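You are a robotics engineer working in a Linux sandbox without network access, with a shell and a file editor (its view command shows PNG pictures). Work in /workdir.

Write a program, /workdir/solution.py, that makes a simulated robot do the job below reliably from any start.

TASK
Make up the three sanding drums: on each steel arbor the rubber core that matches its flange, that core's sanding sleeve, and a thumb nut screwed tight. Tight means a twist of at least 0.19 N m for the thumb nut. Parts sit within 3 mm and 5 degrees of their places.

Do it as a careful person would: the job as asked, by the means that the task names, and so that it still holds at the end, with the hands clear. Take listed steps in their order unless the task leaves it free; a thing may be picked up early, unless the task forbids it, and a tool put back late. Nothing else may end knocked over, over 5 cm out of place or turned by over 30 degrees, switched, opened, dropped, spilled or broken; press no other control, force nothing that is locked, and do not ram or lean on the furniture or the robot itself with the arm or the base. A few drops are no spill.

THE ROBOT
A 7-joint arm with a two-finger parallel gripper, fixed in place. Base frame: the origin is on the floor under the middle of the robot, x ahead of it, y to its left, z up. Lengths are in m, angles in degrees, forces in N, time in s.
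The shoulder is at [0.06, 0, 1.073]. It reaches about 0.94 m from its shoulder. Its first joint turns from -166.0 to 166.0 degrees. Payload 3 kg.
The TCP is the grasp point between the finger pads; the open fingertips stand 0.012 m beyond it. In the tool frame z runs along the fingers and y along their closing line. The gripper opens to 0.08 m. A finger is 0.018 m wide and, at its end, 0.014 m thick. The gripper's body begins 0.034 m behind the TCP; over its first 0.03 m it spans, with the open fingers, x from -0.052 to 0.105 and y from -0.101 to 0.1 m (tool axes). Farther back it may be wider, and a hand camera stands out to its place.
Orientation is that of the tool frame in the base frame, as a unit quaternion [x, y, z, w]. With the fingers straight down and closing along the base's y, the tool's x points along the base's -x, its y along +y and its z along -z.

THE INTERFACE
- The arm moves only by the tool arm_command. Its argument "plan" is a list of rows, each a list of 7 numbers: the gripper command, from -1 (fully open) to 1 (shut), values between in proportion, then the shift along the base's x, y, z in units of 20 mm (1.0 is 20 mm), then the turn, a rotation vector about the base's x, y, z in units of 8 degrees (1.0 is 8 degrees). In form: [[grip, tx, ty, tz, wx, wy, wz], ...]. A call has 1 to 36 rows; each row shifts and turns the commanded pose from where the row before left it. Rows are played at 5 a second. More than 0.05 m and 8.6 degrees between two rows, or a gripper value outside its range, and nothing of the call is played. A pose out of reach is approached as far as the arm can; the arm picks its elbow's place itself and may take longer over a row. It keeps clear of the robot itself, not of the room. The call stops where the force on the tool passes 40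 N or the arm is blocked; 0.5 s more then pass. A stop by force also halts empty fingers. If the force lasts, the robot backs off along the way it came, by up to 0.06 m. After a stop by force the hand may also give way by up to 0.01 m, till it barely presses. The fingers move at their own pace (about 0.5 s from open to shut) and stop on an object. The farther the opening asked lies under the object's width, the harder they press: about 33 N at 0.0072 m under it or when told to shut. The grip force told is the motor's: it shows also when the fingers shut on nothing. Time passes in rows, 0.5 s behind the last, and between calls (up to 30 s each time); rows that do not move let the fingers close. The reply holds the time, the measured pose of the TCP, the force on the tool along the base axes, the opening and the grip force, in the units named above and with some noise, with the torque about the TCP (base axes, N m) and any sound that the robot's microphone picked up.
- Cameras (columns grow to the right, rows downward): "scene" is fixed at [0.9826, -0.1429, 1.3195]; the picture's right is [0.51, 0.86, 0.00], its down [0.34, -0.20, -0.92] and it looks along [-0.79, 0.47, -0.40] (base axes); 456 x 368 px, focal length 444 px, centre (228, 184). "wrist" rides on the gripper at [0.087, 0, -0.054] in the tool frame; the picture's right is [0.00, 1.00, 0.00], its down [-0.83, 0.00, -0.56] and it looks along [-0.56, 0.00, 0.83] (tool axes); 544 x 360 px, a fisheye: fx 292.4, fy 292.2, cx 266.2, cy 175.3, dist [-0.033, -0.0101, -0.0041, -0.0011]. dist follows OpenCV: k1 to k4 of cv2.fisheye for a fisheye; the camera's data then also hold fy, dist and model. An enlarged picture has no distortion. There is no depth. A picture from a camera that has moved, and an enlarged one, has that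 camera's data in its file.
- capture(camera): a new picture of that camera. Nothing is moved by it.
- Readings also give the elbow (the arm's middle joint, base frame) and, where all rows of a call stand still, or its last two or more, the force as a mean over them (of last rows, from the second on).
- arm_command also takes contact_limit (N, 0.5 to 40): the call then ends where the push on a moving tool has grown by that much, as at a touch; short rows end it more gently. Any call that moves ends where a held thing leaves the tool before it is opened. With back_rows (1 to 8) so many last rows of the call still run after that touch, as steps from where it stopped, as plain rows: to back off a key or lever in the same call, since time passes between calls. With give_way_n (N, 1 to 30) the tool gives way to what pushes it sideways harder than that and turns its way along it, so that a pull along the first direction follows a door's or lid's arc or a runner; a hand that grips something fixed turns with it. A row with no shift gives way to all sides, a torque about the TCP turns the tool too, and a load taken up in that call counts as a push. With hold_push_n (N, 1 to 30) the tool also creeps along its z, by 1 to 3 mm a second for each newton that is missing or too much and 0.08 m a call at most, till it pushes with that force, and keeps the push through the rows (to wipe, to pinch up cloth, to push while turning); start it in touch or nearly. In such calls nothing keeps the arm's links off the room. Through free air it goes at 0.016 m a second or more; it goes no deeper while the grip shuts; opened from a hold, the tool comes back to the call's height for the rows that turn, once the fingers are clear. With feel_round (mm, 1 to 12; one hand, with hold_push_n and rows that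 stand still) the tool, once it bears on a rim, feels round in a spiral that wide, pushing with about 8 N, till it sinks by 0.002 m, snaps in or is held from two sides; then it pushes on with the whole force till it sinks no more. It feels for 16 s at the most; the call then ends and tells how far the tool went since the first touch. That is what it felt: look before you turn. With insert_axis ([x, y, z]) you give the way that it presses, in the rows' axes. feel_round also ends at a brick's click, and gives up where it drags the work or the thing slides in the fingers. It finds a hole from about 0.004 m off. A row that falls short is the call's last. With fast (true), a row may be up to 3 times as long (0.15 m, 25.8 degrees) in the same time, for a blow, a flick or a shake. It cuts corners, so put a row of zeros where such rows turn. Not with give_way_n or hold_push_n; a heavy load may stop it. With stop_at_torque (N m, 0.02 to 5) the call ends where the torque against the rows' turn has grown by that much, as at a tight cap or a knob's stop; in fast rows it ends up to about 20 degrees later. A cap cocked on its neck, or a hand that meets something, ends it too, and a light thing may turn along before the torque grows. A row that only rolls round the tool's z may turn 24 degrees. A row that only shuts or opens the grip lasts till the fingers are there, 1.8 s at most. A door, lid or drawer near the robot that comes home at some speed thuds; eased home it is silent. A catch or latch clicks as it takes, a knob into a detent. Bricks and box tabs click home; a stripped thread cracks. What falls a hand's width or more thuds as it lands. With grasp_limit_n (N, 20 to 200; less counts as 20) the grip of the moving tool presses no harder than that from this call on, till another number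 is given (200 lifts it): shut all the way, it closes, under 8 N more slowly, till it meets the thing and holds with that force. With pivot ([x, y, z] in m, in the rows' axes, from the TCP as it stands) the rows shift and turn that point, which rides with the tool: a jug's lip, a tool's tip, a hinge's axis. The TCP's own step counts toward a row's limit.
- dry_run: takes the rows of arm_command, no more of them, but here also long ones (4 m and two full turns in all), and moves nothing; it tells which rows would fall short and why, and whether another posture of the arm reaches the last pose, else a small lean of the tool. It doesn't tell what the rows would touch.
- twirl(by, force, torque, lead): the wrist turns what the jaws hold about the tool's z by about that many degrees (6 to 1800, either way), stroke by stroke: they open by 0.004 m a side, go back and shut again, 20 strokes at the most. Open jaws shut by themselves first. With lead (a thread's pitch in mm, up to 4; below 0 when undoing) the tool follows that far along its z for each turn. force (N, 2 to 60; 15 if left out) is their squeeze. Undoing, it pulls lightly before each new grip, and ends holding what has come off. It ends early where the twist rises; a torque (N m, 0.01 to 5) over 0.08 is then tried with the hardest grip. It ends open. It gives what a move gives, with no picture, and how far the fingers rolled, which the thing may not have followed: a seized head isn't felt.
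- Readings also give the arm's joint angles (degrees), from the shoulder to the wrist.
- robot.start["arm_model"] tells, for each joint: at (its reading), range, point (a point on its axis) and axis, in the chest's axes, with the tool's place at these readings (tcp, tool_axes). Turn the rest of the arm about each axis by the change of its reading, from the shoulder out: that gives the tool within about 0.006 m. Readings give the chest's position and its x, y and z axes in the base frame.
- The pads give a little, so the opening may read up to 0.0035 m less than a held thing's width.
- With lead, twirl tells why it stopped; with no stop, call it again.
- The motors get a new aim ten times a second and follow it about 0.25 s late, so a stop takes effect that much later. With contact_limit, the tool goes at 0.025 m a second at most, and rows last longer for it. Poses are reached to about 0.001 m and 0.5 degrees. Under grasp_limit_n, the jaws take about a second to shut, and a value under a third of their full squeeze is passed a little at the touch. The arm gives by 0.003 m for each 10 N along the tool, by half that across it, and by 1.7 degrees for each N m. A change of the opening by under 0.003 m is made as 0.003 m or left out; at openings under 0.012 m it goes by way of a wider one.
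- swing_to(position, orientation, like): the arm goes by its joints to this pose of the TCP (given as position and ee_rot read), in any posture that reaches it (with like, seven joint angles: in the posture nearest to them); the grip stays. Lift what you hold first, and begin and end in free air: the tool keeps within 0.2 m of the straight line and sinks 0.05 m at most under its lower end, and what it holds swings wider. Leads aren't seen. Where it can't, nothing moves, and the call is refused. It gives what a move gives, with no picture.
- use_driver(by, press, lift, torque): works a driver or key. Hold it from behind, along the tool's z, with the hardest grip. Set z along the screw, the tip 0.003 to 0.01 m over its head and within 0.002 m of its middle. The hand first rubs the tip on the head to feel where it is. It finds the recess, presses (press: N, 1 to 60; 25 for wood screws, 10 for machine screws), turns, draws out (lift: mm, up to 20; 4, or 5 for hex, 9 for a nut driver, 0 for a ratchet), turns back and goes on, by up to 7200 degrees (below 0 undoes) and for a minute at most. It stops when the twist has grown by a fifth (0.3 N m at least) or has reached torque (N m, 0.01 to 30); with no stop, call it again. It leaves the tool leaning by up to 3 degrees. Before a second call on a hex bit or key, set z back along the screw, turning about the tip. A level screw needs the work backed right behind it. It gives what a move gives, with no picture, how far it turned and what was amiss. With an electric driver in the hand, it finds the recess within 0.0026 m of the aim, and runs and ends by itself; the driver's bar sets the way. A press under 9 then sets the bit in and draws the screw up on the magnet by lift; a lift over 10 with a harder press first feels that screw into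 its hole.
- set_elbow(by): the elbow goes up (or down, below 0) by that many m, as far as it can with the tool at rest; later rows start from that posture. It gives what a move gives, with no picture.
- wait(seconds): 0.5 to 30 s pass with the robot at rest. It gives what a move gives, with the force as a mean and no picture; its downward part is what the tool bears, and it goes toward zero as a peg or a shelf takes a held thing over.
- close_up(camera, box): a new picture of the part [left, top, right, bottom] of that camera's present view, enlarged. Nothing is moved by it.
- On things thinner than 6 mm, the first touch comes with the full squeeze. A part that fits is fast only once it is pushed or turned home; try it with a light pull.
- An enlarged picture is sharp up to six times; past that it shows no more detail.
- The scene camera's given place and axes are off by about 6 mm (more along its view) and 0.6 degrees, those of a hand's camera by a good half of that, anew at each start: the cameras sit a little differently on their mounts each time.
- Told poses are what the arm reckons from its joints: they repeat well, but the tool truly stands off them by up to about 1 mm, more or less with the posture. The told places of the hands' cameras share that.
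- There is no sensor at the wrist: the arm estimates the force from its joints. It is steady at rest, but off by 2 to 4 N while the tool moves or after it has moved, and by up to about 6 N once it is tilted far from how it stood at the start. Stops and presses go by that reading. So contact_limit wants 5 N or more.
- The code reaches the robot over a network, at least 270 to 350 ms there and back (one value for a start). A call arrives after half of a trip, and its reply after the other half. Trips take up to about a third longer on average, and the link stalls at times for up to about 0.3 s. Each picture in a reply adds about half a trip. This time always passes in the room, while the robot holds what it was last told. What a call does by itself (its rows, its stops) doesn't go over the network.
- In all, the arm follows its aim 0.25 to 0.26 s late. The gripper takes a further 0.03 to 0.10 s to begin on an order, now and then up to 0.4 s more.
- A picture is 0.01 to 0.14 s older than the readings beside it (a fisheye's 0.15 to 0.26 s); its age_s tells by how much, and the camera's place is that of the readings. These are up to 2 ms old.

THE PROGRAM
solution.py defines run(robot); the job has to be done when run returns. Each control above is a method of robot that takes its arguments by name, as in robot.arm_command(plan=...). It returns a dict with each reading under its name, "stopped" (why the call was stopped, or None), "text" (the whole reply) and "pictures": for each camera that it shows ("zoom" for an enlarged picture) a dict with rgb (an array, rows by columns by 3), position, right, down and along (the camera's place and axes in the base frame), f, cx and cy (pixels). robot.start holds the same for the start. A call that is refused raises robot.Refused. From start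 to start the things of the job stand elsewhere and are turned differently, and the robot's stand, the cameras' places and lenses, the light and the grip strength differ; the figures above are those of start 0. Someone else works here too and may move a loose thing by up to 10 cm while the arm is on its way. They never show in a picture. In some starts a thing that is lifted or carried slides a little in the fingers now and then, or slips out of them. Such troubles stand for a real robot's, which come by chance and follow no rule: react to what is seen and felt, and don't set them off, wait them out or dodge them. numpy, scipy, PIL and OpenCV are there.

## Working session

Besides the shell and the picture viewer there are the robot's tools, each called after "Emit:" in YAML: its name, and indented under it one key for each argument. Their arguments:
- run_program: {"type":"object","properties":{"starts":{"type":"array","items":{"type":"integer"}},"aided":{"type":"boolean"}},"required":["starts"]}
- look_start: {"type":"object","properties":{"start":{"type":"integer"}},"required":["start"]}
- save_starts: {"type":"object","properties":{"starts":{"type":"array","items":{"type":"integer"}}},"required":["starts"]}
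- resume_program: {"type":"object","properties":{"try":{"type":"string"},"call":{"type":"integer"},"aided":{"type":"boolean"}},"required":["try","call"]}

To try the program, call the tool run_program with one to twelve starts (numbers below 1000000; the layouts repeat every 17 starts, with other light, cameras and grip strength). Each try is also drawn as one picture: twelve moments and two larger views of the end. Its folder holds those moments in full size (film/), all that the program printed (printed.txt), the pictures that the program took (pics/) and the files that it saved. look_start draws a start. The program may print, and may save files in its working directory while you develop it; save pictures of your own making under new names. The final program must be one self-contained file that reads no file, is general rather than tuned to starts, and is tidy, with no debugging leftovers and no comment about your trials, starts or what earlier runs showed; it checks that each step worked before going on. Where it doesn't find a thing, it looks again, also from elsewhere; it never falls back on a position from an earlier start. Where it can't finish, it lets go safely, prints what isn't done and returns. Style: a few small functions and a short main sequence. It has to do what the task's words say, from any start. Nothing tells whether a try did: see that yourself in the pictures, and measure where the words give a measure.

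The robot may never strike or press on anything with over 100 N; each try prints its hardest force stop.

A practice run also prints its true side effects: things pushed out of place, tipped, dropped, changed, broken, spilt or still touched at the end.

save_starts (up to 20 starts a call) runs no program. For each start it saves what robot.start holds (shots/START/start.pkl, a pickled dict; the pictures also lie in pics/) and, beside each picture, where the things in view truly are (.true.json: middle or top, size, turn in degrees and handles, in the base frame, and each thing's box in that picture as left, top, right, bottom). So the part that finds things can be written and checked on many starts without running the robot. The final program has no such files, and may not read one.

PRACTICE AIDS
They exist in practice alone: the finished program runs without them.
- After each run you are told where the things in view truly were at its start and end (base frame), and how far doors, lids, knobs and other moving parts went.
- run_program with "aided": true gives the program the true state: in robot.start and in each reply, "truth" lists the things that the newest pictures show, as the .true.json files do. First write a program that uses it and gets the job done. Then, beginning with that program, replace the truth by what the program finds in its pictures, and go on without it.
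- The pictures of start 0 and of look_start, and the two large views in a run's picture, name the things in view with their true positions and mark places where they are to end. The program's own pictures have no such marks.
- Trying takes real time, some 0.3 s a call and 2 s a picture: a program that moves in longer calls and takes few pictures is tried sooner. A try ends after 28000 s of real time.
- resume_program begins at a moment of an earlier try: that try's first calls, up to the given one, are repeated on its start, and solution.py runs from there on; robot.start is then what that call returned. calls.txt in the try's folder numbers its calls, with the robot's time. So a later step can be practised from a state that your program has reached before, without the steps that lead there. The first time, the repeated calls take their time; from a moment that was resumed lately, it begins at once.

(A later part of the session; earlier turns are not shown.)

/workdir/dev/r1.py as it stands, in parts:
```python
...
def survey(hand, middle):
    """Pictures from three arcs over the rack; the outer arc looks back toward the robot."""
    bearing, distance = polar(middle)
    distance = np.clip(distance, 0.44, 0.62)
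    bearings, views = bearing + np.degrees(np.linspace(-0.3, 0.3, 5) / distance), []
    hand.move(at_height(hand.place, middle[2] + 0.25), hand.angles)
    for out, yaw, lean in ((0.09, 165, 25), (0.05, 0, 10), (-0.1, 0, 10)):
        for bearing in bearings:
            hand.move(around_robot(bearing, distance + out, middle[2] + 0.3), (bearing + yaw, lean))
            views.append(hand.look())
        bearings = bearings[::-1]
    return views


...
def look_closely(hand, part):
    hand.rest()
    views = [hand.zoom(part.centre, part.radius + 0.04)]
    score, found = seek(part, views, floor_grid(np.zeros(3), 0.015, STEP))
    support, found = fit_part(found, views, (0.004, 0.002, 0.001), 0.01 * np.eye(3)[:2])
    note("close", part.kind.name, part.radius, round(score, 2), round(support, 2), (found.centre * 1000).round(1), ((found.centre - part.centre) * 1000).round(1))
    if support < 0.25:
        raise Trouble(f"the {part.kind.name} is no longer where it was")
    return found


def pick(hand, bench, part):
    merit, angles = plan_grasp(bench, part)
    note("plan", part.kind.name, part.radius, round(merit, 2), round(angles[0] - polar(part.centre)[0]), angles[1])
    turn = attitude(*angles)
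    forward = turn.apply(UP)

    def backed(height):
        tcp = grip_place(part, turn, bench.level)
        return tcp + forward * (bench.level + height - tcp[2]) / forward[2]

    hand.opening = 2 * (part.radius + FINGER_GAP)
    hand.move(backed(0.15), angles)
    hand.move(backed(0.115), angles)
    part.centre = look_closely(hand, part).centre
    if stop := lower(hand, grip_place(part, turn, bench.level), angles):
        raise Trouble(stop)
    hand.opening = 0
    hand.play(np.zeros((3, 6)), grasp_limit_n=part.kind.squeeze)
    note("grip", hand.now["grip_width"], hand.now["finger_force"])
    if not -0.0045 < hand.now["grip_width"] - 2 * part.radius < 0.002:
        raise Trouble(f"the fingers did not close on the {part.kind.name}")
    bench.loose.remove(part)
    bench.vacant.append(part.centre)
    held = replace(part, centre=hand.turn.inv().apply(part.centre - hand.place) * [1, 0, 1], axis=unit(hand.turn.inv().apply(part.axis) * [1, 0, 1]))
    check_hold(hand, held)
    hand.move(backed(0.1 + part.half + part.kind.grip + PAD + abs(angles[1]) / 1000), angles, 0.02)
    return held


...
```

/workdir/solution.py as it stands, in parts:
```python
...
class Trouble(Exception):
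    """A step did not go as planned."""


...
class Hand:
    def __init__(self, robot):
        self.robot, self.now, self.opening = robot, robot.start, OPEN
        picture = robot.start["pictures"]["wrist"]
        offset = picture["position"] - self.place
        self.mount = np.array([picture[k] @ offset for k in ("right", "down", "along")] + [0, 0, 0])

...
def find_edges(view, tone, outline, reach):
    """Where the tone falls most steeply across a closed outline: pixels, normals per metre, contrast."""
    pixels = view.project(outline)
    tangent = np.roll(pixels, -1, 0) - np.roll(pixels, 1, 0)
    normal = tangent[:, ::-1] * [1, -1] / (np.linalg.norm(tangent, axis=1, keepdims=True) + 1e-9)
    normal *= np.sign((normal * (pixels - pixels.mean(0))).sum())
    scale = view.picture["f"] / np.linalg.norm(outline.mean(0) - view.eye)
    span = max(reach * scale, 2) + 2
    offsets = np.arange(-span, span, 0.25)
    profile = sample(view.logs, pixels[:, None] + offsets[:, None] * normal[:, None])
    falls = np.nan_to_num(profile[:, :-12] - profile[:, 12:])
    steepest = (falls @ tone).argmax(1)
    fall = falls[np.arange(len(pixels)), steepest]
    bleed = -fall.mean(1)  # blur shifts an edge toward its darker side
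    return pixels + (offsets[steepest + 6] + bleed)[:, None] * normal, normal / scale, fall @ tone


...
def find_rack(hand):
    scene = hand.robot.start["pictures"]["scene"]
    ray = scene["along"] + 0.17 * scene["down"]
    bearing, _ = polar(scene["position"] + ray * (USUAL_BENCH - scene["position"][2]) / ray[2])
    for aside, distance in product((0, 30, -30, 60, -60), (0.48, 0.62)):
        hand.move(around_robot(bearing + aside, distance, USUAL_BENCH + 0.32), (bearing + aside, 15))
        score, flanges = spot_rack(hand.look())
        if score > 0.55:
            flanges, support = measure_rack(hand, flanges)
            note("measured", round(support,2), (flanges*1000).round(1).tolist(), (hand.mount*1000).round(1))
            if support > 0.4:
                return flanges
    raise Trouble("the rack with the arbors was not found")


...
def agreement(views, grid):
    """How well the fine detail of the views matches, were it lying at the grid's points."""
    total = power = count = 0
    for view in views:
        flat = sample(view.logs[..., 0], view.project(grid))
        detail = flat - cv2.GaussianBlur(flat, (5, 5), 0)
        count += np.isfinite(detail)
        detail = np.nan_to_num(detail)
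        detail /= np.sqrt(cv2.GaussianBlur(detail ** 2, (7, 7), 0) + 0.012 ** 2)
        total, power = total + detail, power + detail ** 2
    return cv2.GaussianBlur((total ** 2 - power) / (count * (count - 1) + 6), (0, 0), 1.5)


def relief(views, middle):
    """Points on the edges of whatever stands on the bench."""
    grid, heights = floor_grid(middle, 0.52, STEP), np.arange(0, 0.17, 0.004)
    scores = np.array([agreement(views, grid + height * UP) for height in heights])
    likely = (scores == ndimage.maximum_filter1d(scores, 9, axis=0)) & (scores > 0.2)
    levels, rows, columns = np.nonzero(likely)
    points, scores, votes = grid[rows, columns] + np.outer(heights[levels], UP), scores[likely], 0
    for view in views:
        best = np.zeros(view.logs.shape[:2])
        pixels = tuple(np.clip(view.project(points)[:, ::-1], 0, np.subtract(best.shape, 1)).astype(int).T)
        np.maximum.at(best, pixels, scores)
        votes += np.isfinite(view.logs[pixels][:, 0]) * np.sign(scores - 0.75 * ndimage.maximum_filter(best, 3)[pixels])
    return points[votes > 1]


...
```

```bash
cd /workdir; python3 -c "print(' '*9+''.join('%-5d'%y for y in range(-120,226,15)))"; cat runs/019_start11/map.txt; grep -E "^0.56 (45|-45)" runs/019_start11/bad.txt | cut -c1-420 | head -6
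```

```text
         -120 -105 -90  -75  -60  -45  -30  -15  0    15   30   45   60   75   90   105  120  135  150  165  180  195  210  225  
0.36    0  .    .    .    .    .    .    .    .    .    .    .    .    .    .    .    .    .    .    .    .    .    .    .    .    
0.36   45  .    .    .    .    .    .    .    .    .    .    .    .    .    .    .    .    .    .    .    .    .    .    .    .    
0.36   50  .    .    .    .    .    .    .    .    .    .    .    .    .    .    .    .    .    .    .    .    #    #    .    .    
0.36   62  .    .    .    .    .    .    .    .    .    .    .    .    .    .    .    .    .    .    .    .    #    #    #    .    
0.36  -28  .    .    .    .    .    .    .    .    .    .    .    .    .    .    .    .    .    .    .    .    .    .    .    .    
0.36  -45  .    .    .    .    .    .    .    .    .    .    .    .    .    .    .    .    .    .    .    .    .    .    .    .    
0.46    0  .    .    .    .    .    .    .    .    .    .    .    .    .    .    .    .    .    .    .    .    .    .    .    .    
0.46   45  .    .    .    .    .    .    .    .    .    .    .    .    .    .    .    .    .    .    .    .    .    .    .    .    
0.46   50  .    .    .    .    .    .    .    .    .    .    .    .    .    .    .    .    .    .    .    .    .    .    .    .    
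0.46   62  .    .    .    .    .    .    .    .    .    .    .    .    .    .    .    .    .    .    .    .    .    .    .    .    
0.46  -28  .    .    .    .    .    .    .    .    .    .    .    .    .    .    .    .    .    .    .    .    .    .    .    .    
0.46  -45  .    .    .    .    .    .    .    .    .    .    .    .    .    .    .    .    .    .    .    .    .    .    .    .    
0.56    0  .    .    .    .    .    .    .    .    .    .    .    .    .    .    .    .    .    .    .    .    .    .    .    .    
0.56   45  .    .    .    .    .    .    .    .    .    .    .    .    .    .    .    .    .    .    .    .    .    .    .    .    
0.56   50  .    .    .    .    .    .    .    .    .    .    .    .    .    .    .    .    .    .    .    .    .    .    .    .    
0.56   62  .    .    .    .    .    .    .    .    .s   .    .    .    .    .    .    .    .    .    .    .    .    .    .    .    
0.56  -28  .    .    .    .    .    .    .    .    .    .    .    .    .    .    .    .    .    .    .    .    .    .    .    .    
0.56  -45  .    .    .    .    .    .    .    .    .    .    .    .    .    .    .    .    .    .    .    .    .    .    .    .    
0.66    0  .    .    .    .    .    .    .    .    .    .    .    .    .    .    .    .    .    .    .    .    .    .    .    .    
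0.66   45  .    .    .    .    .    .s   .s   #s   #s   #s   .s   .s   .    .    .    .    .    .    .    .    .    .    .    .    
0.66   50  .    .    .    .    .    .s   #s   #s   #s   #s   #s   .s   .    .    .    .    .    .    .    .    .    .    .    .    
0.66   62  .    .    .    .    .s   #s   #s   #s   #s   #s   #s   #s   .s   .    .    .    .    .    .    .    .    .    .    .    
0.66  -28  .    .    .    .    .    .    .    .    .    .    .    .    .    .    .    .    .    .    .    .    .    .    .    .    
0.66  -45  .    .    .    .    .    .    .    .    .    .    .    .    .    .    .    .    .    .s   .s   #s   #s   #s   #s   .s   
0.76    0  .    .    .    .    .    .    .    .    .    .    .    .    .    .    .    .    .    .    .    .    .    .    .    .    
0.76   45  .    .    .    #s   #s   #s   #s   #s   #s   #s   #s   #s   #s   #s   .    .    .    .    .    .    .    .    .    .    
0.76   50  .    .    .    #s   #s   #s   #s   #s   #s   #s   #s   #s   #s   #s   .    .    .    .    .    .    .    .    .    .    
0.76   62  .    .    .s   #s   #s   #s   #s   #s   #s   #s   #s   #s   #s   #s   .s   .    .    .    .    .    .    .    .    #    
0.76  -28  #s   .s   .    .    .    .    .    .    .    .    .    .    .    .    .    .s   #s   #s   #s   #s   #s   #s   #s   #s   
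0.76  -45  #s   #s   .    .    .    .    .    .    .    .    .    .    .    .    .    #s   #s   #s   #s   #s   #s   #s   #s   #s   
```

```bash
cd /workdir; grep -h "fingers rolled" runs/0{06,08,09,10,11}_start11/printed.txt | sed 's/contact_force.*wrist_torque/tq/' | cut -c1-400; grep -h twirl runs/0{06,08,11}_start11/calls.txt | cut -c1-200;  grep -h " hold " runs/016_*/notes.txt | cut -d' ' -f3- | awk '{print}' | head -0
```

```text
    time: 93.1 | position: [0.6134, 0.0186, 0.9553] | tq: [0.02, -0.09, 0.1] | grip_width: 0.0 | finger_force: 15.8 | fingers rolled: 0.0 | strokes: 0 | stopped: the jaws are shut, and hold nothing | STOP the jaws are shut, and hold nothing
    time: 112.6 | position: [0.6139, 0.0198, 0.9572] | tq: [-0.1, -0.07, 0.05] | grip_width: 0.0384 | finger_force: 0.0 | fingers rolled: 360.0 | strokes: 4 | STOP None
    time: 142.1 | position: [0.614, 0.0198, 0.9557] | tq: [-0.1, 0.1, 0.06] | grip_width: 0.0384 | finger_force: 0.1 | fingers rolled: 360.0 | strokes: 4 | STOP None
    time: 171.8 | position: [0.6132, 0.0197, 0.954] | tq: [0.07, -0.08, 0.03] | grip_width: 0.0384 | finger_force: 0.0 | fingers rolled: 360.0 | strokes: 4 | STOP None
    time: 201.2 | position: [0.6143, 0.0196, 0.953] | tq: [0.07, 0.14, 0.09] | grip_width: 0.0379 | finger_force: 0.1 | fingers rolled: 360.0 | strokes: 4 | STOP None
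    time: 230.6 | position: [0.6138, 0.0195, 0.9518] | tq: [0.07, -0.08, -0.04] | grip_width: 0.0379 | finger_force: 0.0 | fingers rolled: 360.0 | strokes: 4 | STOP None
    time: 260.1 | position: [0.6138, 0.0197, 0.9507] | tq: [0.04, 0.1, -0.01] | grip_width: 0.0379 | finger_force: 0.0 | fingers rolled: 360.0 | strokes: 4 | STOP None
    time: 293.6 | position: [0.614, 0.0198, 0.9505] | tq: [0.01, 0.11, 0.09] | grip_width: 0.0375 | finger_force: 0.1 | fingers rolled: 360.0 | strokes: 4 | STOP None
    time: 320.9 | position: [0.6141, 0.0199, 0.9502] | tq: [0.16, 0.07, 0.06] | grip_width: 0.0388 | finger_force: 0.1 | fingers rolled: 128.0 | strokes: 4 | stopped: the twist at the wrist rose to the torque asked for | STOP the twist at the wrist rose to the torque asked for
{'stopped': 'the twist at the wrist rose to the torque asked for', 'time': 320.9, 'position': [0.6141, 0.0199, 0.9502], 'ee_rot': [-0.381, 0.924, 0.002, 0.014], 'tq': [0.16, 0.07, 0.06], 'grip_width': 0.0388, 'finger_force': 0.1, 'joint angles': [-2.6, 9.5, 4.5, 126.1, 0.0, 43.0, -42.9], 'elbow': [0.1932, -0.0002, 1.371], 'chest position': [0.0, -0.0001, 1.0729], 'chest axes': [[1.0, 0.0, 0.0], [0
    time: 393.4 | position: [0.614, 0.0197, 0.9504] | tq: [0.09, 0.05, 0.07] | grip_width: 0.0382 | finger_force: 0.0 | fingers rolled: 231.0 | strokes: 5 | stopped: the twist at the wrist rose to the torque asked for | STOP the twist at the wrist rose to the torque asked for
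66 93.1 s twirl
65 112.6 s twirl
68 142.1 s twirl
71 171.8 s twirl
74 201.2 s twirl
77 230.6 s twirl
80 260.1 s twirl
83 293.6 s twirl
86 320.9 s twirl
65 112.6 s twirl
68 142.1 s twirl
71 171.8 s twirl
74 201.2 s twirl
77 230.6 s twirl
80 260.1 s twirl
161 393.4 s twirl
```

```bash
cd /workdir/dev; mkdir -p old; cp p?.py r1.py log.py old/; cat > main.py <<'E'
"""Makes up three sanding drums: a core, its sleeve and a tight thumb nut on each arbor of the rack.

Lengths are in metres and angles in degrees. The hand's attitude is a pair (yaw, lean): its fingers always close
along a level line, and a lean above zero raises the camera.
"""
from dataclasses import dataclass, replace
from itertools import product

import cv2
import numpy as np
from scipy import ndimage
from scipy.spatial import ConvexHull, KDTree
from scipy.spatial.transform import Rotation

UP = np.array([0.0, 0.0, 1.0])
SHOULDER = np.array([0.06, 0.0, 1.073])
BENCH = 0.86
TALL = BENCH + 0.1  # only the vice and the sander are higher
HOVER = BENCH + 0.15
STEP = 0.003

# The rack and what is fixed to the bench with it, measured from the middle flange: along the rack, back and up.
SIZES = "small", "medium", "large"
FLANGE_TOP = BENCH + 0.024
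FLANGE_RADII = 0.016, 0.022, 0.028
FLANGE_SHIFTS = -0.0775, 0, 0.0885
ARBOR = 0.058
BOARD = (-0.119, 0.135), (-0.033, 0.033), (0.021, 0.021)
SANDER_TABLE = (-0.054, 0.19), (0.17, 0.3), (0.12, 0.12)
SANDER_DISC = (-0.06, 0.2), (0.3, 0.3), (0.12, 0.27)
WORK_AREA = (-0.54, 0.48), (-0.27, 0.3), (0, 0)

# The thumb nut's thread.
PITCH_MM = 1.25
THREAD = 0.0075
TIGHT = 0.23

# The hand as boxes in tool axes that run on backward: x from and to, |y| from and to, z of the front.
FINGER_BOXES = np.array([[-10, 10, 0, 14, 12], [-10, 10, 0, 20, -8], [-10, 10, 0, 27, -16]]) / 1000
BODY_BOXES = np.array([
    [-20, 20, -103, 103, -34], [-25, 25, -103, 103, -48], [-32, 32, -103, 103, -72], [-53, 0, -18, 18, -46],
    [77, 112, -14, 14, -50], [50, 82, -14, 14, -70], [0, 50, -14, 14, -82], [-44, 44, -44, 44, -105],
    [40, 112, -50, 50, -90], [-65, 65, -65, 65, -130]]) / 1000
OPEN = 0.08
PAD = 0.007
YAWS = range(-114, 211, 3)
LEANS = 0, -10, 10, -15, 15, -20, 20, -25, 25, -29, 30, 40, 45, 50


class Trouble(Exception):
    """A step did not go as planned."""


# ---------------------------------------------------------------- geometry

def best(scored):
    return max(scored, key=lambda entry: entry[0])


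def ranked(scored):
    return [thing for _, thing in sorted(scored, key=lambda entry: -entry[0])]


def unit(vector):
    return vector / np.linalg.norm(vector, axis=-1, keepdims=True)


def heading(angle):
    angle = np.radians(angle)
    return np.stack([np.cos(angle), np.sin(angle), np.zeros_like(angle)], -1)


def apart(points, point):
    """Distance as seen from above."""
    return np.linalg.norm((points - point)[..., :2], axis=-1)


def at_height(point, z):
    return np.array([point[0], point[1], z])


def polar(point):
    """Bearing and distance from the shoulder."""
    x, y, _ = point - SHOULDER
    return np.degrees(np.arctan2(y, x)), np.hypot(x, y)


def around_robot(bearing, distance, z):
    return at_height(SHOULDER + distance * heading(bearing), z)


def attitude(yaw, lean):
    return Rotation.from_euler("ZY", [yaw, 180 + lean], degrees=True)


def frame_round(axis):
    first = unit(np.cross(axis, [0.6, 0.5, 0.62]))
    return np.array([first, np.cross(axis, first), axis])


def lattice(spans, step):
    """Points that fill a box, by level, row and column."""
    ticks = [np.linspace(low, high, round((high - low) / step) + 1) for low, high in spans]
    return np.stack(np.meshgrid(*ticks[::-1], indexing="ij")[::-1], -1)


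def square(half):
    return lattice([(-half, half), (-half, half), (0, 0)], STEP)[0]


CIRCLE = heading(np.arange(0, 360, 6))


# ---------------------------------------------------------------- the parts

@dataclass(frozen=True)
class Kind:
    name: str
    radii: tuple  # by size
    profile: tuple  # rims: height over the middle, inset from the radius
    tone: tuple  # the mix of log colours in which it stands out
    shades: tuple  # least and most of its brightness, red over green and green over blue
    grip: float  # height of the grip over the middle
    squeeze: float


CORE = Kind("core", (0.013, 0.019, 0.025), ((-0.025, 0.0018), (-0.0232, 0), (0.0232, 0), (0.025, 0.0018)),
            (-0.5, 0, 0), ((-3, -0.14, -0.22), (-0.4, 0.06, 0.04)), 0.008, 20)
SLEEVE = Kind("sleeve", (0.016, 0.022, 0.028), ((-0.0245, 0), (0.0245, 0)),
              (1.4, -0.7, -0.7), ((-3, 0.25, -0.03), (-0.35, 0.6, 0.25)), 0.008, 20)
NUT = Kind("nut", (0.0123,) * 3, ((-0.008, 0.0023), (-0.003, 0), (0.008, 0)),
           (0, 1, -1), ((-2, -0.15, 0.36), (0.6, 0.4, 1.3)), 0.002, 200)
KINDS = CORE, SLEEVE, NUT


@dataclass(eq=False)
class Part:
    """A part in the base frame, or in the tool frame while it is held. The axis points to its top."""
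    kind: Kind
    radius: float
    centre: np.ndarray
    axis: np.ndarray

    @property
    def opening(self):
        return 2 * self.radius + 0.012

    def rims(self):
        rings = [(self.radius - inset) * CIRCLE + level * UP for level, inset in self.kind.profile]
        return self.centre + np.vstack(rings) @ frame_round(self.axis)

    def outline(self, eye):
        frame = frame_round(unit(self.centre - eye))
        rims = (self.rims() - eye) @ frame.T
        sides = ConvexHull(rims[:, :2] / rims[:, 2:] * np.linalg.norm(self.centre - eye)).equations
        return self.centre + CIRCLE / (CIRCLE @ sides.T / -sides[:, 2]).max(1, keepdims=True) @ frame


def half_height(kind):
    return kind.profile[-1][0]


# ---------------------------------------------------------------- the robot

class View:
    """A wrist picture. All views share one mount: the camera's place on the hand and the error of its axes."""

    def __init__(self, picture, tcp, mount):
        self.picture, self.tcp, self.mount = picture, tcp, mount
        self.told_axes = np.array([picture[axis] for axis in ("right", "down", "along")])
        self.logs = np.log(cv2.GaussianBlur(picture["rgb"].astype(np.float32), (0, 0), 0.8) + 12)
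        if "dist" in picture:
            rows, columns = np.indices(self.logs.shape[:2])
            right, down = (columns - picture["cx"]) / picture["f"], (rows - picture["cy"]) / picture["f"]
            fingers = (down > 0.2) & (abs(right) > 0.26) | (down > 0.5)
            self.logs[fingers | (np.hypot(right, down) > 0.95)] = np.nan

    @property
    def eye(self):
        return self.tcp + self.mount[:3] @ self.told_axes

    def project(self, points):
        lens, axes = self.picture, cv2.Rodrigues(self.mount[3:])[0] @ self.told_axes
        x, y, z = np.moveaxis((points - self.eye) @ axes.T, -1, 0)
        if "dist" in lens:
            off_axis = np.hypot(x, y) + 1e-12
            angle = np.arctan2(off_axis, z)
            scale = angle * np.polyval([*lens["dist"][::-1], 1], angle ** 2) / off_axis
        else:
            scale = 1 / np.maximum(z, 1e-3)
        return np.stack([lens["cx"] + lens["f"] * x * scale,
                         lens["cy"] + lens.get("fy", lens["f"]) * y * scale], -1) - 0.5


class Hand:
    """Moves the arm in arcs round the robot, and keeps its latest readings."""

    def __init__(self, robot):
        self.robot, self.now, self.opening = robot, robot.start, OPEN
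        picture = robot.start["pictures"]["wrist"]
        offset = picture["position"] - self.place
        self.mount = np.array([picture[axis] @ offset for axis in ("right", "down", "along")] + [0, 0, 0])

    @property
    def place(self):
        return np.array(self.now["position"])

    @property
    def turn(self):
        return Rotation.from_quat(self.now["ee_rot"])

    @property
    def angles(self):
        across, closing, forward = self.turn.as_matrix().T
        lowest = polar(self.place)[0] - 132
        yaw = np.degrees(np.arctan2(-closing[0], closing[1]))
        return (yaw - lowest) % 360 + lowest, np.degrees(np.arctan2(across[2], -forward[2]))

    def grips(self, part):
        return -0.0045 < self.now["grip_width"] - 2 * part.radius < 0.002

    def play(self, steps, **options):
        """Plays steps of shift and turn. Gives the reason if they were stopped."""
        grip = 1 - 2 * self.opening / OPEN
        rows = [[grip, *map(float, np.divide(step, [0.02] * 3 + [8] * 3))] for step in steps]
        for first in range(0, len(rows), 36):
            self.now = self.robot.arm_command(plan=rows[first:first + 36], **options)
            if self.now["stopped"]:
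                return self.now["stopped"]

    def steps_to(self, place, angles, pace):
        start = np.array([*polar(self.place), self.place[2], *self.angles])
        end = np.array([*polar(place), place[2], *angles])
        bearing, out, rise, yaw, lean = end - start
        length = np.linalg.norm([np.radians(bearing) * max(start[1], end[1]), out, rise])
        count = int(max(length / pace, np.hypot(yaw, lean) / 7.5)) + 1
        steps, here, turn = [], self.place, self.turn
        for point in np.linspace(start, end, count + 1)[1:]:
            there, turned = around_robot(*point[:3]), attitude(*point[3:])
            steps.append([*(there - here), *(turned * turn.inv()).as_rotvec(degrees=True)])
            here, turn = there, turned
        return steps

    def move(self, place, angles, pace=0.04):
        if stop := self.play(self.steps_to(place, angles, pace)):
            raise Trouble(stop)

    def creep(self, place, angles):
        """Goes slowly, and no farther than the first touch. Gives the reason if it stopped short."""
        for share, pace in ((0.88, 0.005), (1, 0.003)):
            steps = self.steps_to(self.place + share * (place - self.place), angles, pace)
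            if stop := self.play(steps, contact_limit=8):
                return stop

    def withdraw(self, height):
        self.move(backed_off(self.place, self.turn, max(height, self.place[2])), self.angles, 0.02)

    def jaws(self, opening, **options):
        self.opening = opening
        self.play(np.zeros((3, 6)), **options)

    def rest(self):
        self.now = self.robot.wait(seconds=0.5)

    def look(self):
        self.rest()
        return View(self.robot.capture(camera="wrist")["pictures"]["wrist"], self.place, self.mount)

    def zoom(self, point, radius):
        self.rest()
        lens = dict(self.robot.start["pictures"]["wrist"])
        for axis in ("right", "down", "along"):
            lens[axis] = (self.turn * Rotation.from_quat(self.robot.start["ee_rot"]).inv()).apply(lens[axis])
        wide = View(lens, self.place, self.mount)
        half = max(45, lens["f"] * radius / np.linalg.norm(point - wide.eye))
        size = np.array(lens["rgb"].shape[1::-1])
        middle = np.clip(wide.project(point), 0, size)
        box = np.clip([middle - half, middle + half], 0, size).astype(int).ravel().tolist()
        return View(self.robot.close_up(camera="wrist", box=box)["pictures"]["zoom"], self.place, self.mount)


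def backed_off(tcp, turn, height):
    """The point of that height on the tool's axis."""
    forward = turn.apply(UP)
    return tcp + forward * (height - tcp[2]) / forward[2]


# ---------------------------------------------------------------- outlines in pictures

def sample(image, pixels):
    return cv2.remap(image, pixels.astype(np.float32), None, cv2.INTER_LINEAR, borderValue=(np.nan,) * 4)


def find_edges(view, tone, outline, reach):
    """Where the tone falls most steeply across a closed outline: pixels, normals per metre, contrast."""
    pixels = view.project(outline)
    tangent = np.roll(pixels, -1, 0) - np.roll(pixels, 1, 0)
    normal = tangent[:, ::-1] * [1, -1] / (np.linalg.norm(tangent, axis=1, keepdims=True) + 1e-9)
    normal *= np.sign((normal * (pixels - pixels.mean(0))).sum())
    scale = view.picture["f"] / np.linalg.norm(outline.mean(0) - view.eye)
    span = max(reach * scale, 2) + 2
    offsets = np.arange(-span, span, 0.25)
    profile = sample(view.logs, pixels[:, None] + offsets[:, None] * normal[:, None])
    falls = np.nan_to_num(profile[:, :-12] - profile[:, 12:])
    steepest = (falls @ tone).argmax(1)
    fall = falls[np.arange(len(pixels)), steepest]
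    bleed = -fall.mean(1)  # blur shifts an edge toward its darker side
    return pixels + (offsets[steepest + 6] + bleed)[:, None] * normal, normal / scale, fall @ tone


def fit_outlines(outlines, values, spread, tone, reaches):
    """Adjusts values till outlines(values), pairs of view and outline, lie on edges. Also gives the share that does."""
    def misses(change):
        return np.concatenate([((view.project(outline) - found) * normal).sum(1)
                               for (view, outline), (found, normal, _) in zip(outlines(values + change * spread), edges)])

    change = np.zeros(len(values))
    for reach in reaches:
        edges = [find_edges(view, tone, outline, reach) for view, outline in outlines(values + change * spread)]
        clear = np.clip(np.concatenate([edge[2] for edge in edges]) / 0.08 - 0.5, 0, 1)
        miss = misses(change)
        slopes = np.transpose([(misses(change + nudge) - miss) * 1e3 for nudge in np.eye(len(values)) / 1e3])
        step = 0 * change
        for tolerance in reach * np.geomspace(1, 0.2, 8):
            weighted = slopes.T * clear / (1 + ((miss + slopes @ step) / tolerance) ** 2) ** 2 / (2 * tolerance) ** 2
            step = -np.linalg.solve(weighted @ slopes + np.eye(len(values)), weighted @ miss + change)
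        change += step
    return np.mean(clear * np.exp(-(misses(change) / (reaches[-1] / 2)) ** 2)), values + change * spread


def fit_part(part, views, reaches, shifts, tilts=()):
    """Fits the part to its edges by the shifts and tilts allowed. Also gives the share of its outline that is seen."""
    def moved(values):
        turn = Rotation.from_rotvec(values[len(shifts):] @ np.reshape(tilts, (-1, 3)))
        return replace(part, centre=part.centre + values[:len(shifts)] @ shifts, axis=turn.apply(part.axis))

    def outlines(values):
        trial = moved(values)
        return [(view, trial.outline(view.eye)) for view in views]

    support, values = fit_outlines(outlines, np.zeros(len(shifts) + len(tilts)), 1, part.kind.tone, reaches)
    return support, moved(values)


def seek(part, views, shifts):
    """Moves the part by the shift that gives its outline the most contrast. Also gives that contrast, up to 1."""
    shifts, scores = shifts.reshape(-1, 1, 3), 0
    for view in views:
        outline = part.outline(view.eye)
        inner, outer = (sample(view.logs, view.project(outline + shifts + side * unit(outline - part.centre)))
                        for side in (-0.003, 0.002))
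        scores += np.nan_to_num(np.tanh((inner - outer) @ part.kind.tone / 0.15)).mean(1) / len(views)
    return scores.max(), replace(part, centre=part.centre + shifts[scores.argmax(), 0])


# ---------------------------------------------------------------- finding the rack

def spot_rack(view):
    """The best match for a wooden board with three steel flanges: its score and the flanges."""
    grid, patch, matches = at_height(view.tcp, FLANGE_TOP) + square(0.48), square(0.144), []
    warmth = sample(view.logs[..., 0] - view.logs[..., 2], view.project(grid))
    warmth = np.nan_to_num(warmth, nan=np.nanmedian(warmth))
    for angle in range(0, 360, 3):
        along, back = patch @ heading(angle), patch @ heading(angle + 90)
        outside = np.max([BOARD[0][0] - along, along - BOARD[0][1], abs(back) - BOARD[1][1]], 0)
        flanges, wood = np.outer(FLANGE_SHIFTS, heading(angle)), outside < 0
        for flange, radius in zip(flanges, FLANGE_RADII):
            wood &= apart(patch, flange) > radius
        match = cv2.matchTemplate(warmth, np.float32(wood), cv2.TM_CCOEFF_NORMED, mask=np.float32(outside < 0.008))
        _, score, _, (column, row) = cv2.minMaxLoc(np.where(abs(match) < 1, match, 0))
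        matches.append((score, grid[row + len(patch) // 2, column + len(patch) // 2] + flanges))
    return best(matches)


def fit_flanges(mount, views, flanges):
    """Fits the flanges, and with them the camera's mount, to pairs of size and view."""
    def placed(values):
        mount[:] = values[6:]
        return np.c_[values[:6].reshape(3, 2), [FLANGE_TOP] * 3]

    def outlines(values):
        return [(view, placed(values)[size] + FLANGE_RADII[size] * CIRCLE) for size, view in views]

    support, values = fit_outlines(outlines, np.r_[flanges[:, :2].ravel(), mount], np.repeat([0.01, 0.005], 6),
                                   (-1, 0, 1), (0.012, 0.008, 0.004, 0.002, 0.001))
    return support, placed(values)


def measure_rack(hand, flanges):
    """Measures the flanges from three sides, far and then near. Gives None where they are not borne out."""
    views, mount = [], hand.mount.copy()
    for height, stops in ((0.24, ((1, -80), (1, 40), (1, 160))), (0.095, ((2, 160), (1, 120), (0, 40), (1, -80)))):
        for over, yaw in stops:
            hand.move(flanges[over] + height * UP, (polar(flanges[1])[0] + yaw, 0))
            views += [(size, hand.zoom(flanges[size], 0.045)) for size in range(3) if abs(size - over) < 2]
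        support, flanges = fit_flanges(hand.mount, views, flanges)
        note("rack", support, flanges * 1000, (hand.mount - mount) * 1000)  #dev
        if support < 0.4:
            hand.mount[:] = mount
            return None
    return flanges


def find_rack(hand):
    """Looks for the rack where the scene camera is aimed, and then to both sides of that."""
    scene = hand.robot.start["pictures"]["scene"]
    ray = scene["along"] + 0.17 * scene["down"]
    bearing, _ = polar(scene["position"] + ray * (BENCH - scene["position"][2]) / ray[2])
    for aside, distance in product((0, 30, -30, 60, -60), (0.48, 0.62)):
        hand.move(around_robot(bearing + aside, distance, BENCH + 0.32), (bearing + aside, 15))
        score, flanges = spot_rack(hand.look())
        note("spot", score)  #dev
        if score > 0.55 and (flanges := measure_rack(hand, flanges)) is not None:
            return flanges
    raise Trouble("the rack with the arbors was not found")


# ---------------------------------------------------------------- finding the parts and what stands round them

def survey(hand, middle, stops):
    """Pictures from three arcs over the rack; the outer arc looks back toward the robot."""
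    bearing, distance = polar(middle)
    distance = np.clip(distance, 0.44, 0.62)
    bearings, views = bearing + np.degrees(np.linspace(-0.3, 0.3, stops) / distance), []
    hand.opening = OPEN
    hand.move(at_height(hand.place, BENCH + 0.28), hand.angles)
    for out, yaw, lean in ((0.09, 165, 25), (0.05, 0, 10), (-0.1, 0, 10)):
        for bearing in bearings:
            hand.move(around_robot(bearing, distance + out, BENCH + 0.3), (bearing + yaw, lean))
            views.append(hand.look())
        bearings = bearings[::-1]
    return views


def coloured(view, kind, known):
    """Which pixels have this kind's colour, but for those of its parts that are known."""
    shades = (view.logs - np.nanmedian(view.logs[::4, ::4], (0, 1))) @ [[1 / 3, 1, 0], [1 / 3, -1, 1], [1 / 3, 0, -1]]
    mask = np.float32(np.all((shades > kind.shades[0]) & (shades < kind.shades[1]), -1))
    for part in known:
        if part.kind is kind:
            cv2.fillConvexPoly(mask, np.int32(view.project(1.15 * part.outline(view.eye) - 0.15 * part.centre)), 0)
    return mask + 0 * view.logs[..., 0]


def colour_spots(masks, grid, heights, radius):
    """The places over the grid that many of the views show in that colour, each after its share of the views."""
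    shares = []
    for height in heights:
        votes = np.array([sample(mask, view.project(grid + height * UP)) for view, mask in masks.items()])
        share = np.nansum(votes, 0) / np.maximum(np.isfinite(votes).sum(0), 2)
        shares.append(ndimage.gaussian_filter(share, 0.6 * radius / STEP))
    share, spots = np.max(shares, 0), grid + np.take(heights, np.argmax(shares, 0))[..., None] * UP
    peaks = (share == ndimage.maximum_filter(share, 7)) & (share > 0.12)
    return zip(share[peaks], spots[peaks])


def colour_share(part, masks):
    """How much of the part's wall has its colour."""
    normals = CIRCLE @ frame_round(part.axis)
    wall = part.centre + (part.radius - 0.0025) * normals
    hits = np.array([sample(mask, view.project(wall[None]))[0] for view, mask in masks.items()])
    facing = np.array([(unit(view.eye - wall) * normals).sum(1).clip(0) ** 2 for view in masks])
    return np.nansum(hits * facing) / (facing[np.isfinite(hits)].sum() + 1e-6)


def standing_parts(kind, views, grid):
    """The parts of one kind that stand on the bench."""
    masks, found, parts = {view: coloured(view, kind, []) for view in views}, [], []
    for _, spot in colour_spots(masks, grid, [half_height(kind)], kind.radii[1]):
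        near = ranked((-apart(view.eye, spot), view) for view in views
                      if np.isfinite(sample(view.logs, view.project(spot + 0.02 * CIRCLE[None]))).all())[:6]
        if len(near) > 1:
            score, part = best(seek(Part(kind, radius, spot, UP), near, square(0.024)) for radius in set(kind.radii))
            if score > 0.55 and colour_share(part, masks) > 0.3:
                found.append((score, fit_part(part, near, (0.004, 0.004), 0.01 * np.eye(3)[:2])[1]))
    note(kind.name, *[x for s, p in sorted(found, key=lambda f: -f[0]) for x in (s, p)])  #dev
    for part in ranked(found):
        wanted = sum(other.radius == part.radius for other in parts) < kind.radii.count(part.radius)
        if wanted and all(apart(part.centre, other.centre) > 0.015 for other in parts):
            parts.append(part)
    return parts


def posture(part, views):
    """How a part near that place stands, lies or leans. Also gives the share of its outline that is seen."""
    axes = [UP] + [attitude(yaw, tilt).apply(-UP) for tilt in (30, 60, 90) for yaw in range(0, 360, 30)]
    trials = ranked(seek(replace(part, axis=axis), views, lattice([(-0.016, 0.016)] * 3, 0.004)) for axis in axes)
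    support, part = best(fit_part(replace(trial, axis=way * trial.axis), views, (0.006, 0.004, 0.002, 0.001, 0.001),
                                  0.005 * np.eye(3), 0.3 * frame_round(trial.axis)[:2])
                         for trial in trials[:6] for way in (1, -1))
    note("   posture", support, part)  #dev
    axis = part.axis.round() if abs(part.axis[2]) > 0.99 else part.axis
    return support, replace(part, axis=axis if part.kind is NUT or axis[2] > 0 else -axis)


def inspect(hand, bench, part):
    """Measures a part from three sides."""
    over, views = at_height(bench.clear_of_sander(part.centre), HOVER), []
    for yaw in (-70, 45, 160):
        hand.move(over, (polar(over)[0] + yaw, 0))
        views.append(hand.zoom(part.centre, part.radius + 0.045))
    return posture(part, views)


def look_closely(hand, part):
    """Where exactly the part under the hand is."""
    views = [hand.zoom(part.centre, part.radius + 0.04)]
    support, found = best(fit_part(guess, views, (0.004, 0.002, 0.001), 0.01 * np.eye(3)[:2])
                          for guess in (part, seek(part, views, square(0.015))[1]))
    note("close", support, found, (found.centre - part.centre) * 1000)  #dev
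    if support < 0.35:
        raise Trouble(f"the {part.kind.name} is no longer where it was")
    return found


def agreement(views, grid):
    """How well the fine detail of the views matches, were it lying at the grid's points."""
    total = power = count = 0
    for view in views:
        flat = sample(view.logs[..., 0], view.project(grid))
        detail = flat - cv2.GaussianBlur(flat, (5, 5), 0)
        count += np.isfinite(detail)
        detail = np.nan_to_num(detail)
        detail /= np.sqrt(cv2.GaussianBlur(detail ** 2, (7, 7), 0) + 0.012 ** 2)
        total, power = total + detail, power + detail ** 2
    return cv2.GaussianBlur((total ** 2 - power) / (count * (count - 1) + 6), (0, 0), 1.5)


def relief(views, grid):
    """Points on the edges of whatever stands on the bench."""
    heights = np.arange(0, 0.17, 0.004)
    scores = np.array([agreement(views, grid + height * UP) for height in heights])
    likely = (scores == ndimage.maximum_filter1d(scores, 9, axis=0)) & (scores > 0.2)
    levels, rows, columns = np.nonzero(likely)
    points, scores, votes = grid[rows, columns] + np.outer(heights[levels], UP), scores[likely], 0
    for view in views:
        top = np.zeros(view.logs.shape[:2])
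        pixels = tuple(np.clip(view.project(points)[:, ::-1], 0, np.subtract(top.shape, 1)).astype(int).T)
        np.maximum.at(top, pixels, scores)
        votes += np.isfinite(view.logs[pixels][:, 0]) * np.sign(scores - 0.75 * ndimage.maximum_filter(top, 3)[pixels])
    return points[(votes > 1) & (levels > 0)]


class Bench:
    """What is known of the bench: the rack, the loose and the fitted parts, and the clutter round them."""

    def __init__(self, hand):
        self.flanges = find_rack(hand)
        along = unit(self.flanges[2] - self.flanges[0])
        self.middle, self.axes = at_height(self.flanges[1], BENCH), np.array([along, np.cross(UP, along), UP])
        self.grid = self.middle + lattice(WORK_AREA, STEP)[0] @ self.axes
        views = survey(hand, self.middle, 5)
        self.loose = [part for kind in KINDS for part in standing_parts(kind, views, self.grid)]
        self.fitted, self.failed_turns = [], []
        self.map_clutter(views)
        dump(flanges=self.flanges, mount=hand.mount)  #dev

    def seat(self, kind, size):
        foot = self.flanges[size] + (kind is NUT) * 2 * half_height(CORE) * UP
        return Part(kind, kind.radii[size], foot + half_height(kind) * UP, UP)

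    def clear_of_sander(self, point):
        return point - max((point - self.middle) @ self.axes[1] - 0.13, 0) * self.axes[1]

    def known_points(self):
        fixtures = np.vstack([lattice(spans, 0.007).reshape(-1, 3) for spans in (BOARD, SANDER_TABLE, SANDER_DISC)])
        tips = [flange + ARBOR * UP + 0.004 * CIRCLE[::3] for flange in self.flanges]
        return np.vstack([self.middle + fixtures @ self.axes, *tips, *(part.rims() for part in self.loose + self.fitted)])

    def map_clutter(self, views):
        points = relief(views, self.grid)
        gaps, _ = KDTree(self.known_points()[:, :2]).query(points[:, :2])
        self.clutter = points[gaps > 0.01]
        for part in self.loose + self.fitted:
            self.account_for(part)

    def account_for(self, part):
        """Takes the part's own edges out of the clutter."""
        sides = ConvexHull(part.rims()[:, :2]).equations
        outside = (self.clutter[:, :2] @ sides[:, :2].T + sides[:, 2]).max(1) > 0.008
        self.clutter = self.clutter[outside | (self.clutter[:, 2] > TALL)]

    def obstacles(self, near, reach):
        """The points round a place that the hand must not meet, and how sure each is."""
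        known = self.known_points()
        points, weights = np.vstack([known, self.clutter]), np.repeat([1, 0.2], [len(known), len(self.clutter)])
        return points[apart(points, near) < reach], weights[apart(points, near) < reach]

    def free_spots(self):
        """Places beside the rack with the most room round them."""
        spots = self.middle + lattice([(-0.24, 0.24), (-0.12, 0.09), (0, 0)], 0.03).reshape(-1, 3) @ self.axes
        room, _ = KDTree(self.obstacles(self.middle, 1)[0][:, :2]).query(spots[:, :2], [3])
        return spots[np.argsort(-room[:, 0])[:12]]


# ---------------------------------------------------------------- planning

def risk(obstacles, tcp, turn, opening):
    """Rates how hard the hand would meet things, or the end of its reach, on its way along its axis to that pose."""
    (points, weights), axes = obstacles, turn.as_matrix()
    boxes = np.vstack([BODY_BOXES, FINGER_BOXES + [0, 0, opening / 2, opening / 2, 0]]).T
    wrist = tcp - 0.207 * axes[:, 2]
    wrist += 0.088 * unit(axes[:, :2] @ ((SHOULDER - wrist) @ axes[:, :2]))
    local = (points - tcp) @ axes
    near = (local[:, 2] < 0.03) & (abs(local[:, :2]).max(1) < 0.14)
    x, y, z = local[near].T[..., None]
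    gaps = np.max([boxes[0] - x, x - boxes[1], boxes[2] - abs(y), abs(y) - boxes[3], z - boxes[4]], 0).clip(0)
    berths = np.where(points[near, 2] > TALL, 0.003, 0.001)
    lowest = tcp[2] + (BODY_BOXES[:, :2] * axes[2, 0] + BODY_BOXES[:, 4:] * axes[2, 2]).min()
    return (weights[near] @ np.exp(-gaps.min(1) / berths)
            + 0.3 * np.exp(-gaps[:, :len(BODY_BOXES)].min(initial=1) / 0.01)
            + 0.3 * weights @ (np.linalg.norm(points - wrist, axis=1) < 0.08)
            + 30 * np.exp((BENCH - lowest) / 0.0015)
            + np.exp((np.linalg.norm(wrist - SHOULDER) - 0.695) / 0.005))


def awkward(yaw):
    """Rates a yaw, counted from the bearing, by how far the wrist has to roll for it."""
    return abs(yaw - 45) / 1000 + max(abs(yaw - 45) - 135, 0) / 20


def grip_place(part, turn):
    tcp = part.centre + part.kind.grip * part.axis - turn.apply(PAD * UP)
    slope, _, drop = abs(turn.as_matrix()[2])
    return at_height(tcp, max(tcp[2], part.rims()[:, 2].min() + 0.004 + 0.009 * slope + 0.012 * drop))


def in_hand(part, tcp, turn):
    """The part in the tool frame, once the fingers have centred it."""
    centre, axis = turn.inv().apply([part.centre - tcp, part.axis]) * [1, 0, 1]
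    return replace(part, centre=centre, axis=unit(axis))


def upright_lean(held):
    return np.degrees(np.arctan2(held.axis[0], -held.axis[2]))


def resting_lean(held):
    """The lean at which the held part can best be stood or laid on the bench, and by how much it then tips."""
    leans = upright_lean(held) - np.array([0, 90]) * np.sign(upright_lean(held))
    possible = leans.clip(min(LEANS), max(LEANS))
    return min(zip(possible, abs(leans - possible)), key=lambda pair: pair[1])


def plan_put(bench, held, centre, lean, next_leans=()):
    """The merit and the attitude of the best way to put the held part there, with room to come back at other leans."""
    obstacles, bearing, options = bench.obstacles(centre, 0.33), polar(centre)[0], []
    for yaw in YAWS[::3]:
        turns = [attitude(bearing + yaw, each) for each in (lean, *next_leans)]
        tcp = centre - turns[0].apply(held.centre)
        options.append((-sum(risk(obstacles, tcp, turn, held.opening) for turn in turns) - awkward(yaw),
                        (bearing + yaw, lean)))
    return best(options)


def plan_route(bench, held, seat):
    """The merit of this hold, and the attitude for the arbor, or None where the part is better taken up anew."""
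    detour = -4 - resting_lean(held)[1] ** 2 / 50, None
    lean = upright_lean(held)
    return best([detour, plan_put(bench, held, seat.centre, lean)]) if abs(lean) < 64 else detour


def plan_grasp(bench, part, seat):
    """The attitude in which to take the part, and the part with its axis toward the end that is to be its top."""
    obstacles, bearing = bench.obstacles(part.centre, 0.33), polar(part.centre)[0]
    ends = [part] if part.kind is NUT or part.axis[2] > 0.7 else [part, replace(part, axis=-part.axis)]
    choice, routes = (-np.inf,), {}
    for lean, end, yaw in product(LEANS, ends, YAWS):
        merit = -awkward(yaw) - abs(lean) / 40
        if abs(heading(bearing + yaw + 90) @ end.axis) < 0.03 and merit > choice[0]:
            turn = attitude(bearing + yaw, lean)
            tcp = grip_place(end, turn)
            held = in_hand(end, tcp, turn)
            if (key := round(upright_lean(held))) not in routes:
                routes[key] = plan_route(bench, held, seat)[0]
            merit += routes[key] - risk(obstacles, tcp, turn, part.opening)
            merit -= sum(5 * np.exp(-(turn * failed.inv()).magnitude() / 0.4) for failed in bench.failed_turns)
            choice = best([choice, (merit, (bearing + yaw, lean), end)])
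    note("plan", choice[0], choice[1][0] - bearing, choice[1][1], choice[2])  #dev
    return choice[1:]


# ---------------------------------------------------------------- handling

def grip(hand, bench, part, angles):
    """Comes down on the part along the tool's axis and shuts the fingers on it. Gives the part as it is held."""
    turn, hand.opening = attitude(*angles), part.opening
    hand.move(backed_off(grip_place(part, turn), turn, max(HOVER, part.centre[2] + 0.06)), angles)
    part = look_closely(hand, part)
    tcp = grip_place(part, turn)
    if apart(hand.place, above := backed_off(tcp, turn, hand.place[2])) > 0.004:
        hand.move(above, angles)
    if not (stop := hand.creep(tcp, angles)):
        hand.jaws(0, grasp_limit_n=part.kind.squeeze)
    note("grip", hand.now["grip_width"], hand.now["finger_force"], (hand.place - tcp) * 1000, stop)  #dev
    if not hand.grips(part):
        bench.failed_turns.append(turn)
        raise Trouble(stop or f"the fingers did not close on the {part.kind.name}")
    return in_hand(part, hand.place, hand.turn)


def lift(hand, bench, held, lean):
    """Draws the hand back till the part clears all that stands near, at this lean and at that one."""
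    top = bench.obstacles(hand.place, 0.12)[0][:, 2].max(initial=FLANGE_TOP + ARBOR)
    hang = np.linalg.norm(held.centre) + half_height(held.kind) + max(abs(hand.angles[1]), abs(lean)) / 1000
    hand.withdraw(min(top + 0.02, HOVER) + hang)


def lower(hand, held, centre, angles):
    """Carries the part over that place and lowers it till it bears. Gives where the tool is meant to end."""
    tcp = centre - attitude(*angles).apply(held.centre)
    hand.move(at_height(tcp, hand.place[2]), angles, 0.03)
    dev_hold(hand, held)  #dev
    hand.creep(tcp - 0.002 * UP, angles)
    note("lower", angles[0] - polar(centre)[0], angles[1], (hand.place - tcp) * 1000, hand.now["stopped"])  #dev
    if not hand.grips(held):
        raise Trouble(f"the {held.kind.name} slipped out of the fingers")
    return tcp


def release(hand, part):
    hand.jaws(part.opening)
    hand.withdraw(HOVER + max(-hand.angles[1] - 25, 0) / 500)


def slide_on(hand, held, centre, angles):
    """Lowers the part on its arbor and feels for the hole where it bears early. Gives whether it went on."""
    tcp = lower(hand, held, centre, angles)
    if held.kind is NUT or hand.place[2] > tcp[2] + 0.008:
        hand.play(np.zeros((10, 6)), hold_push_n=8, feel_round=4, insert_axis=[0, 0, -1])
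        note("feel", (hand.place - tcp) * 1000, hand.now["stopped"], hand.now["text"].split("\n")[-2:])  #dev
    if hand.place[2] > tcp[2] + 0.042:
        return False
    if hand.place[2] > tcp[2] + 0.008:
        hand.creep(at_height(hand.place, tcp[2]), angles)
        note("on", (hand.place - tcp) * 1000, hand.now["stopped"])  #dev
    return True


def set_aside(hand, bench, held):
    """Stands or lays the part on a free spot of the bench, to take it up in a better way."""
    lean, _ = resting_lean(held)
    turn = attitude(0, lean)
    rise = (turn.apply(held.centre)[2] - turn.apply(held.rims())[:, 2].min() + 0.001) * UP
    plans = [(*plan_put(bench, held, spot + rise, lean, [45]), spot + rise) for spot in bench.free_spots()]
    _, angles, centre = best(plans)
    note("aside", _, centre * 1000)  #dev
    lower(hand, held, centre, angles)


def bring(hand, bench, part, seat):
    """Takes the part to its arbor, or to a spot from where that is easier. Gives whether it is on the arbor."""
    seat = replace(seat, centre=seat.centre + (seat.kind is NUT) * THREAD * UP)
    angles, part = plan_grasp(bench, part, seat)
    held = grip(hand, bench, part, angles)
    _, angles = plan_route(bench, held, seat)
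    lift(hand, bench, held, angles[1] if angles else 0)
    dev_mishap(hand, bench, held, seat)  #dev
    height = hand.place[2]
    went_on = angles is not None and slide_on(hand, held, seat.centre, angles)
    if not went_on:
        hand.move(at_height(hand.place, height), hand.angles, 0.02)
        set_aside(hand, bench, held)
    release(hand, held)
    return went_on


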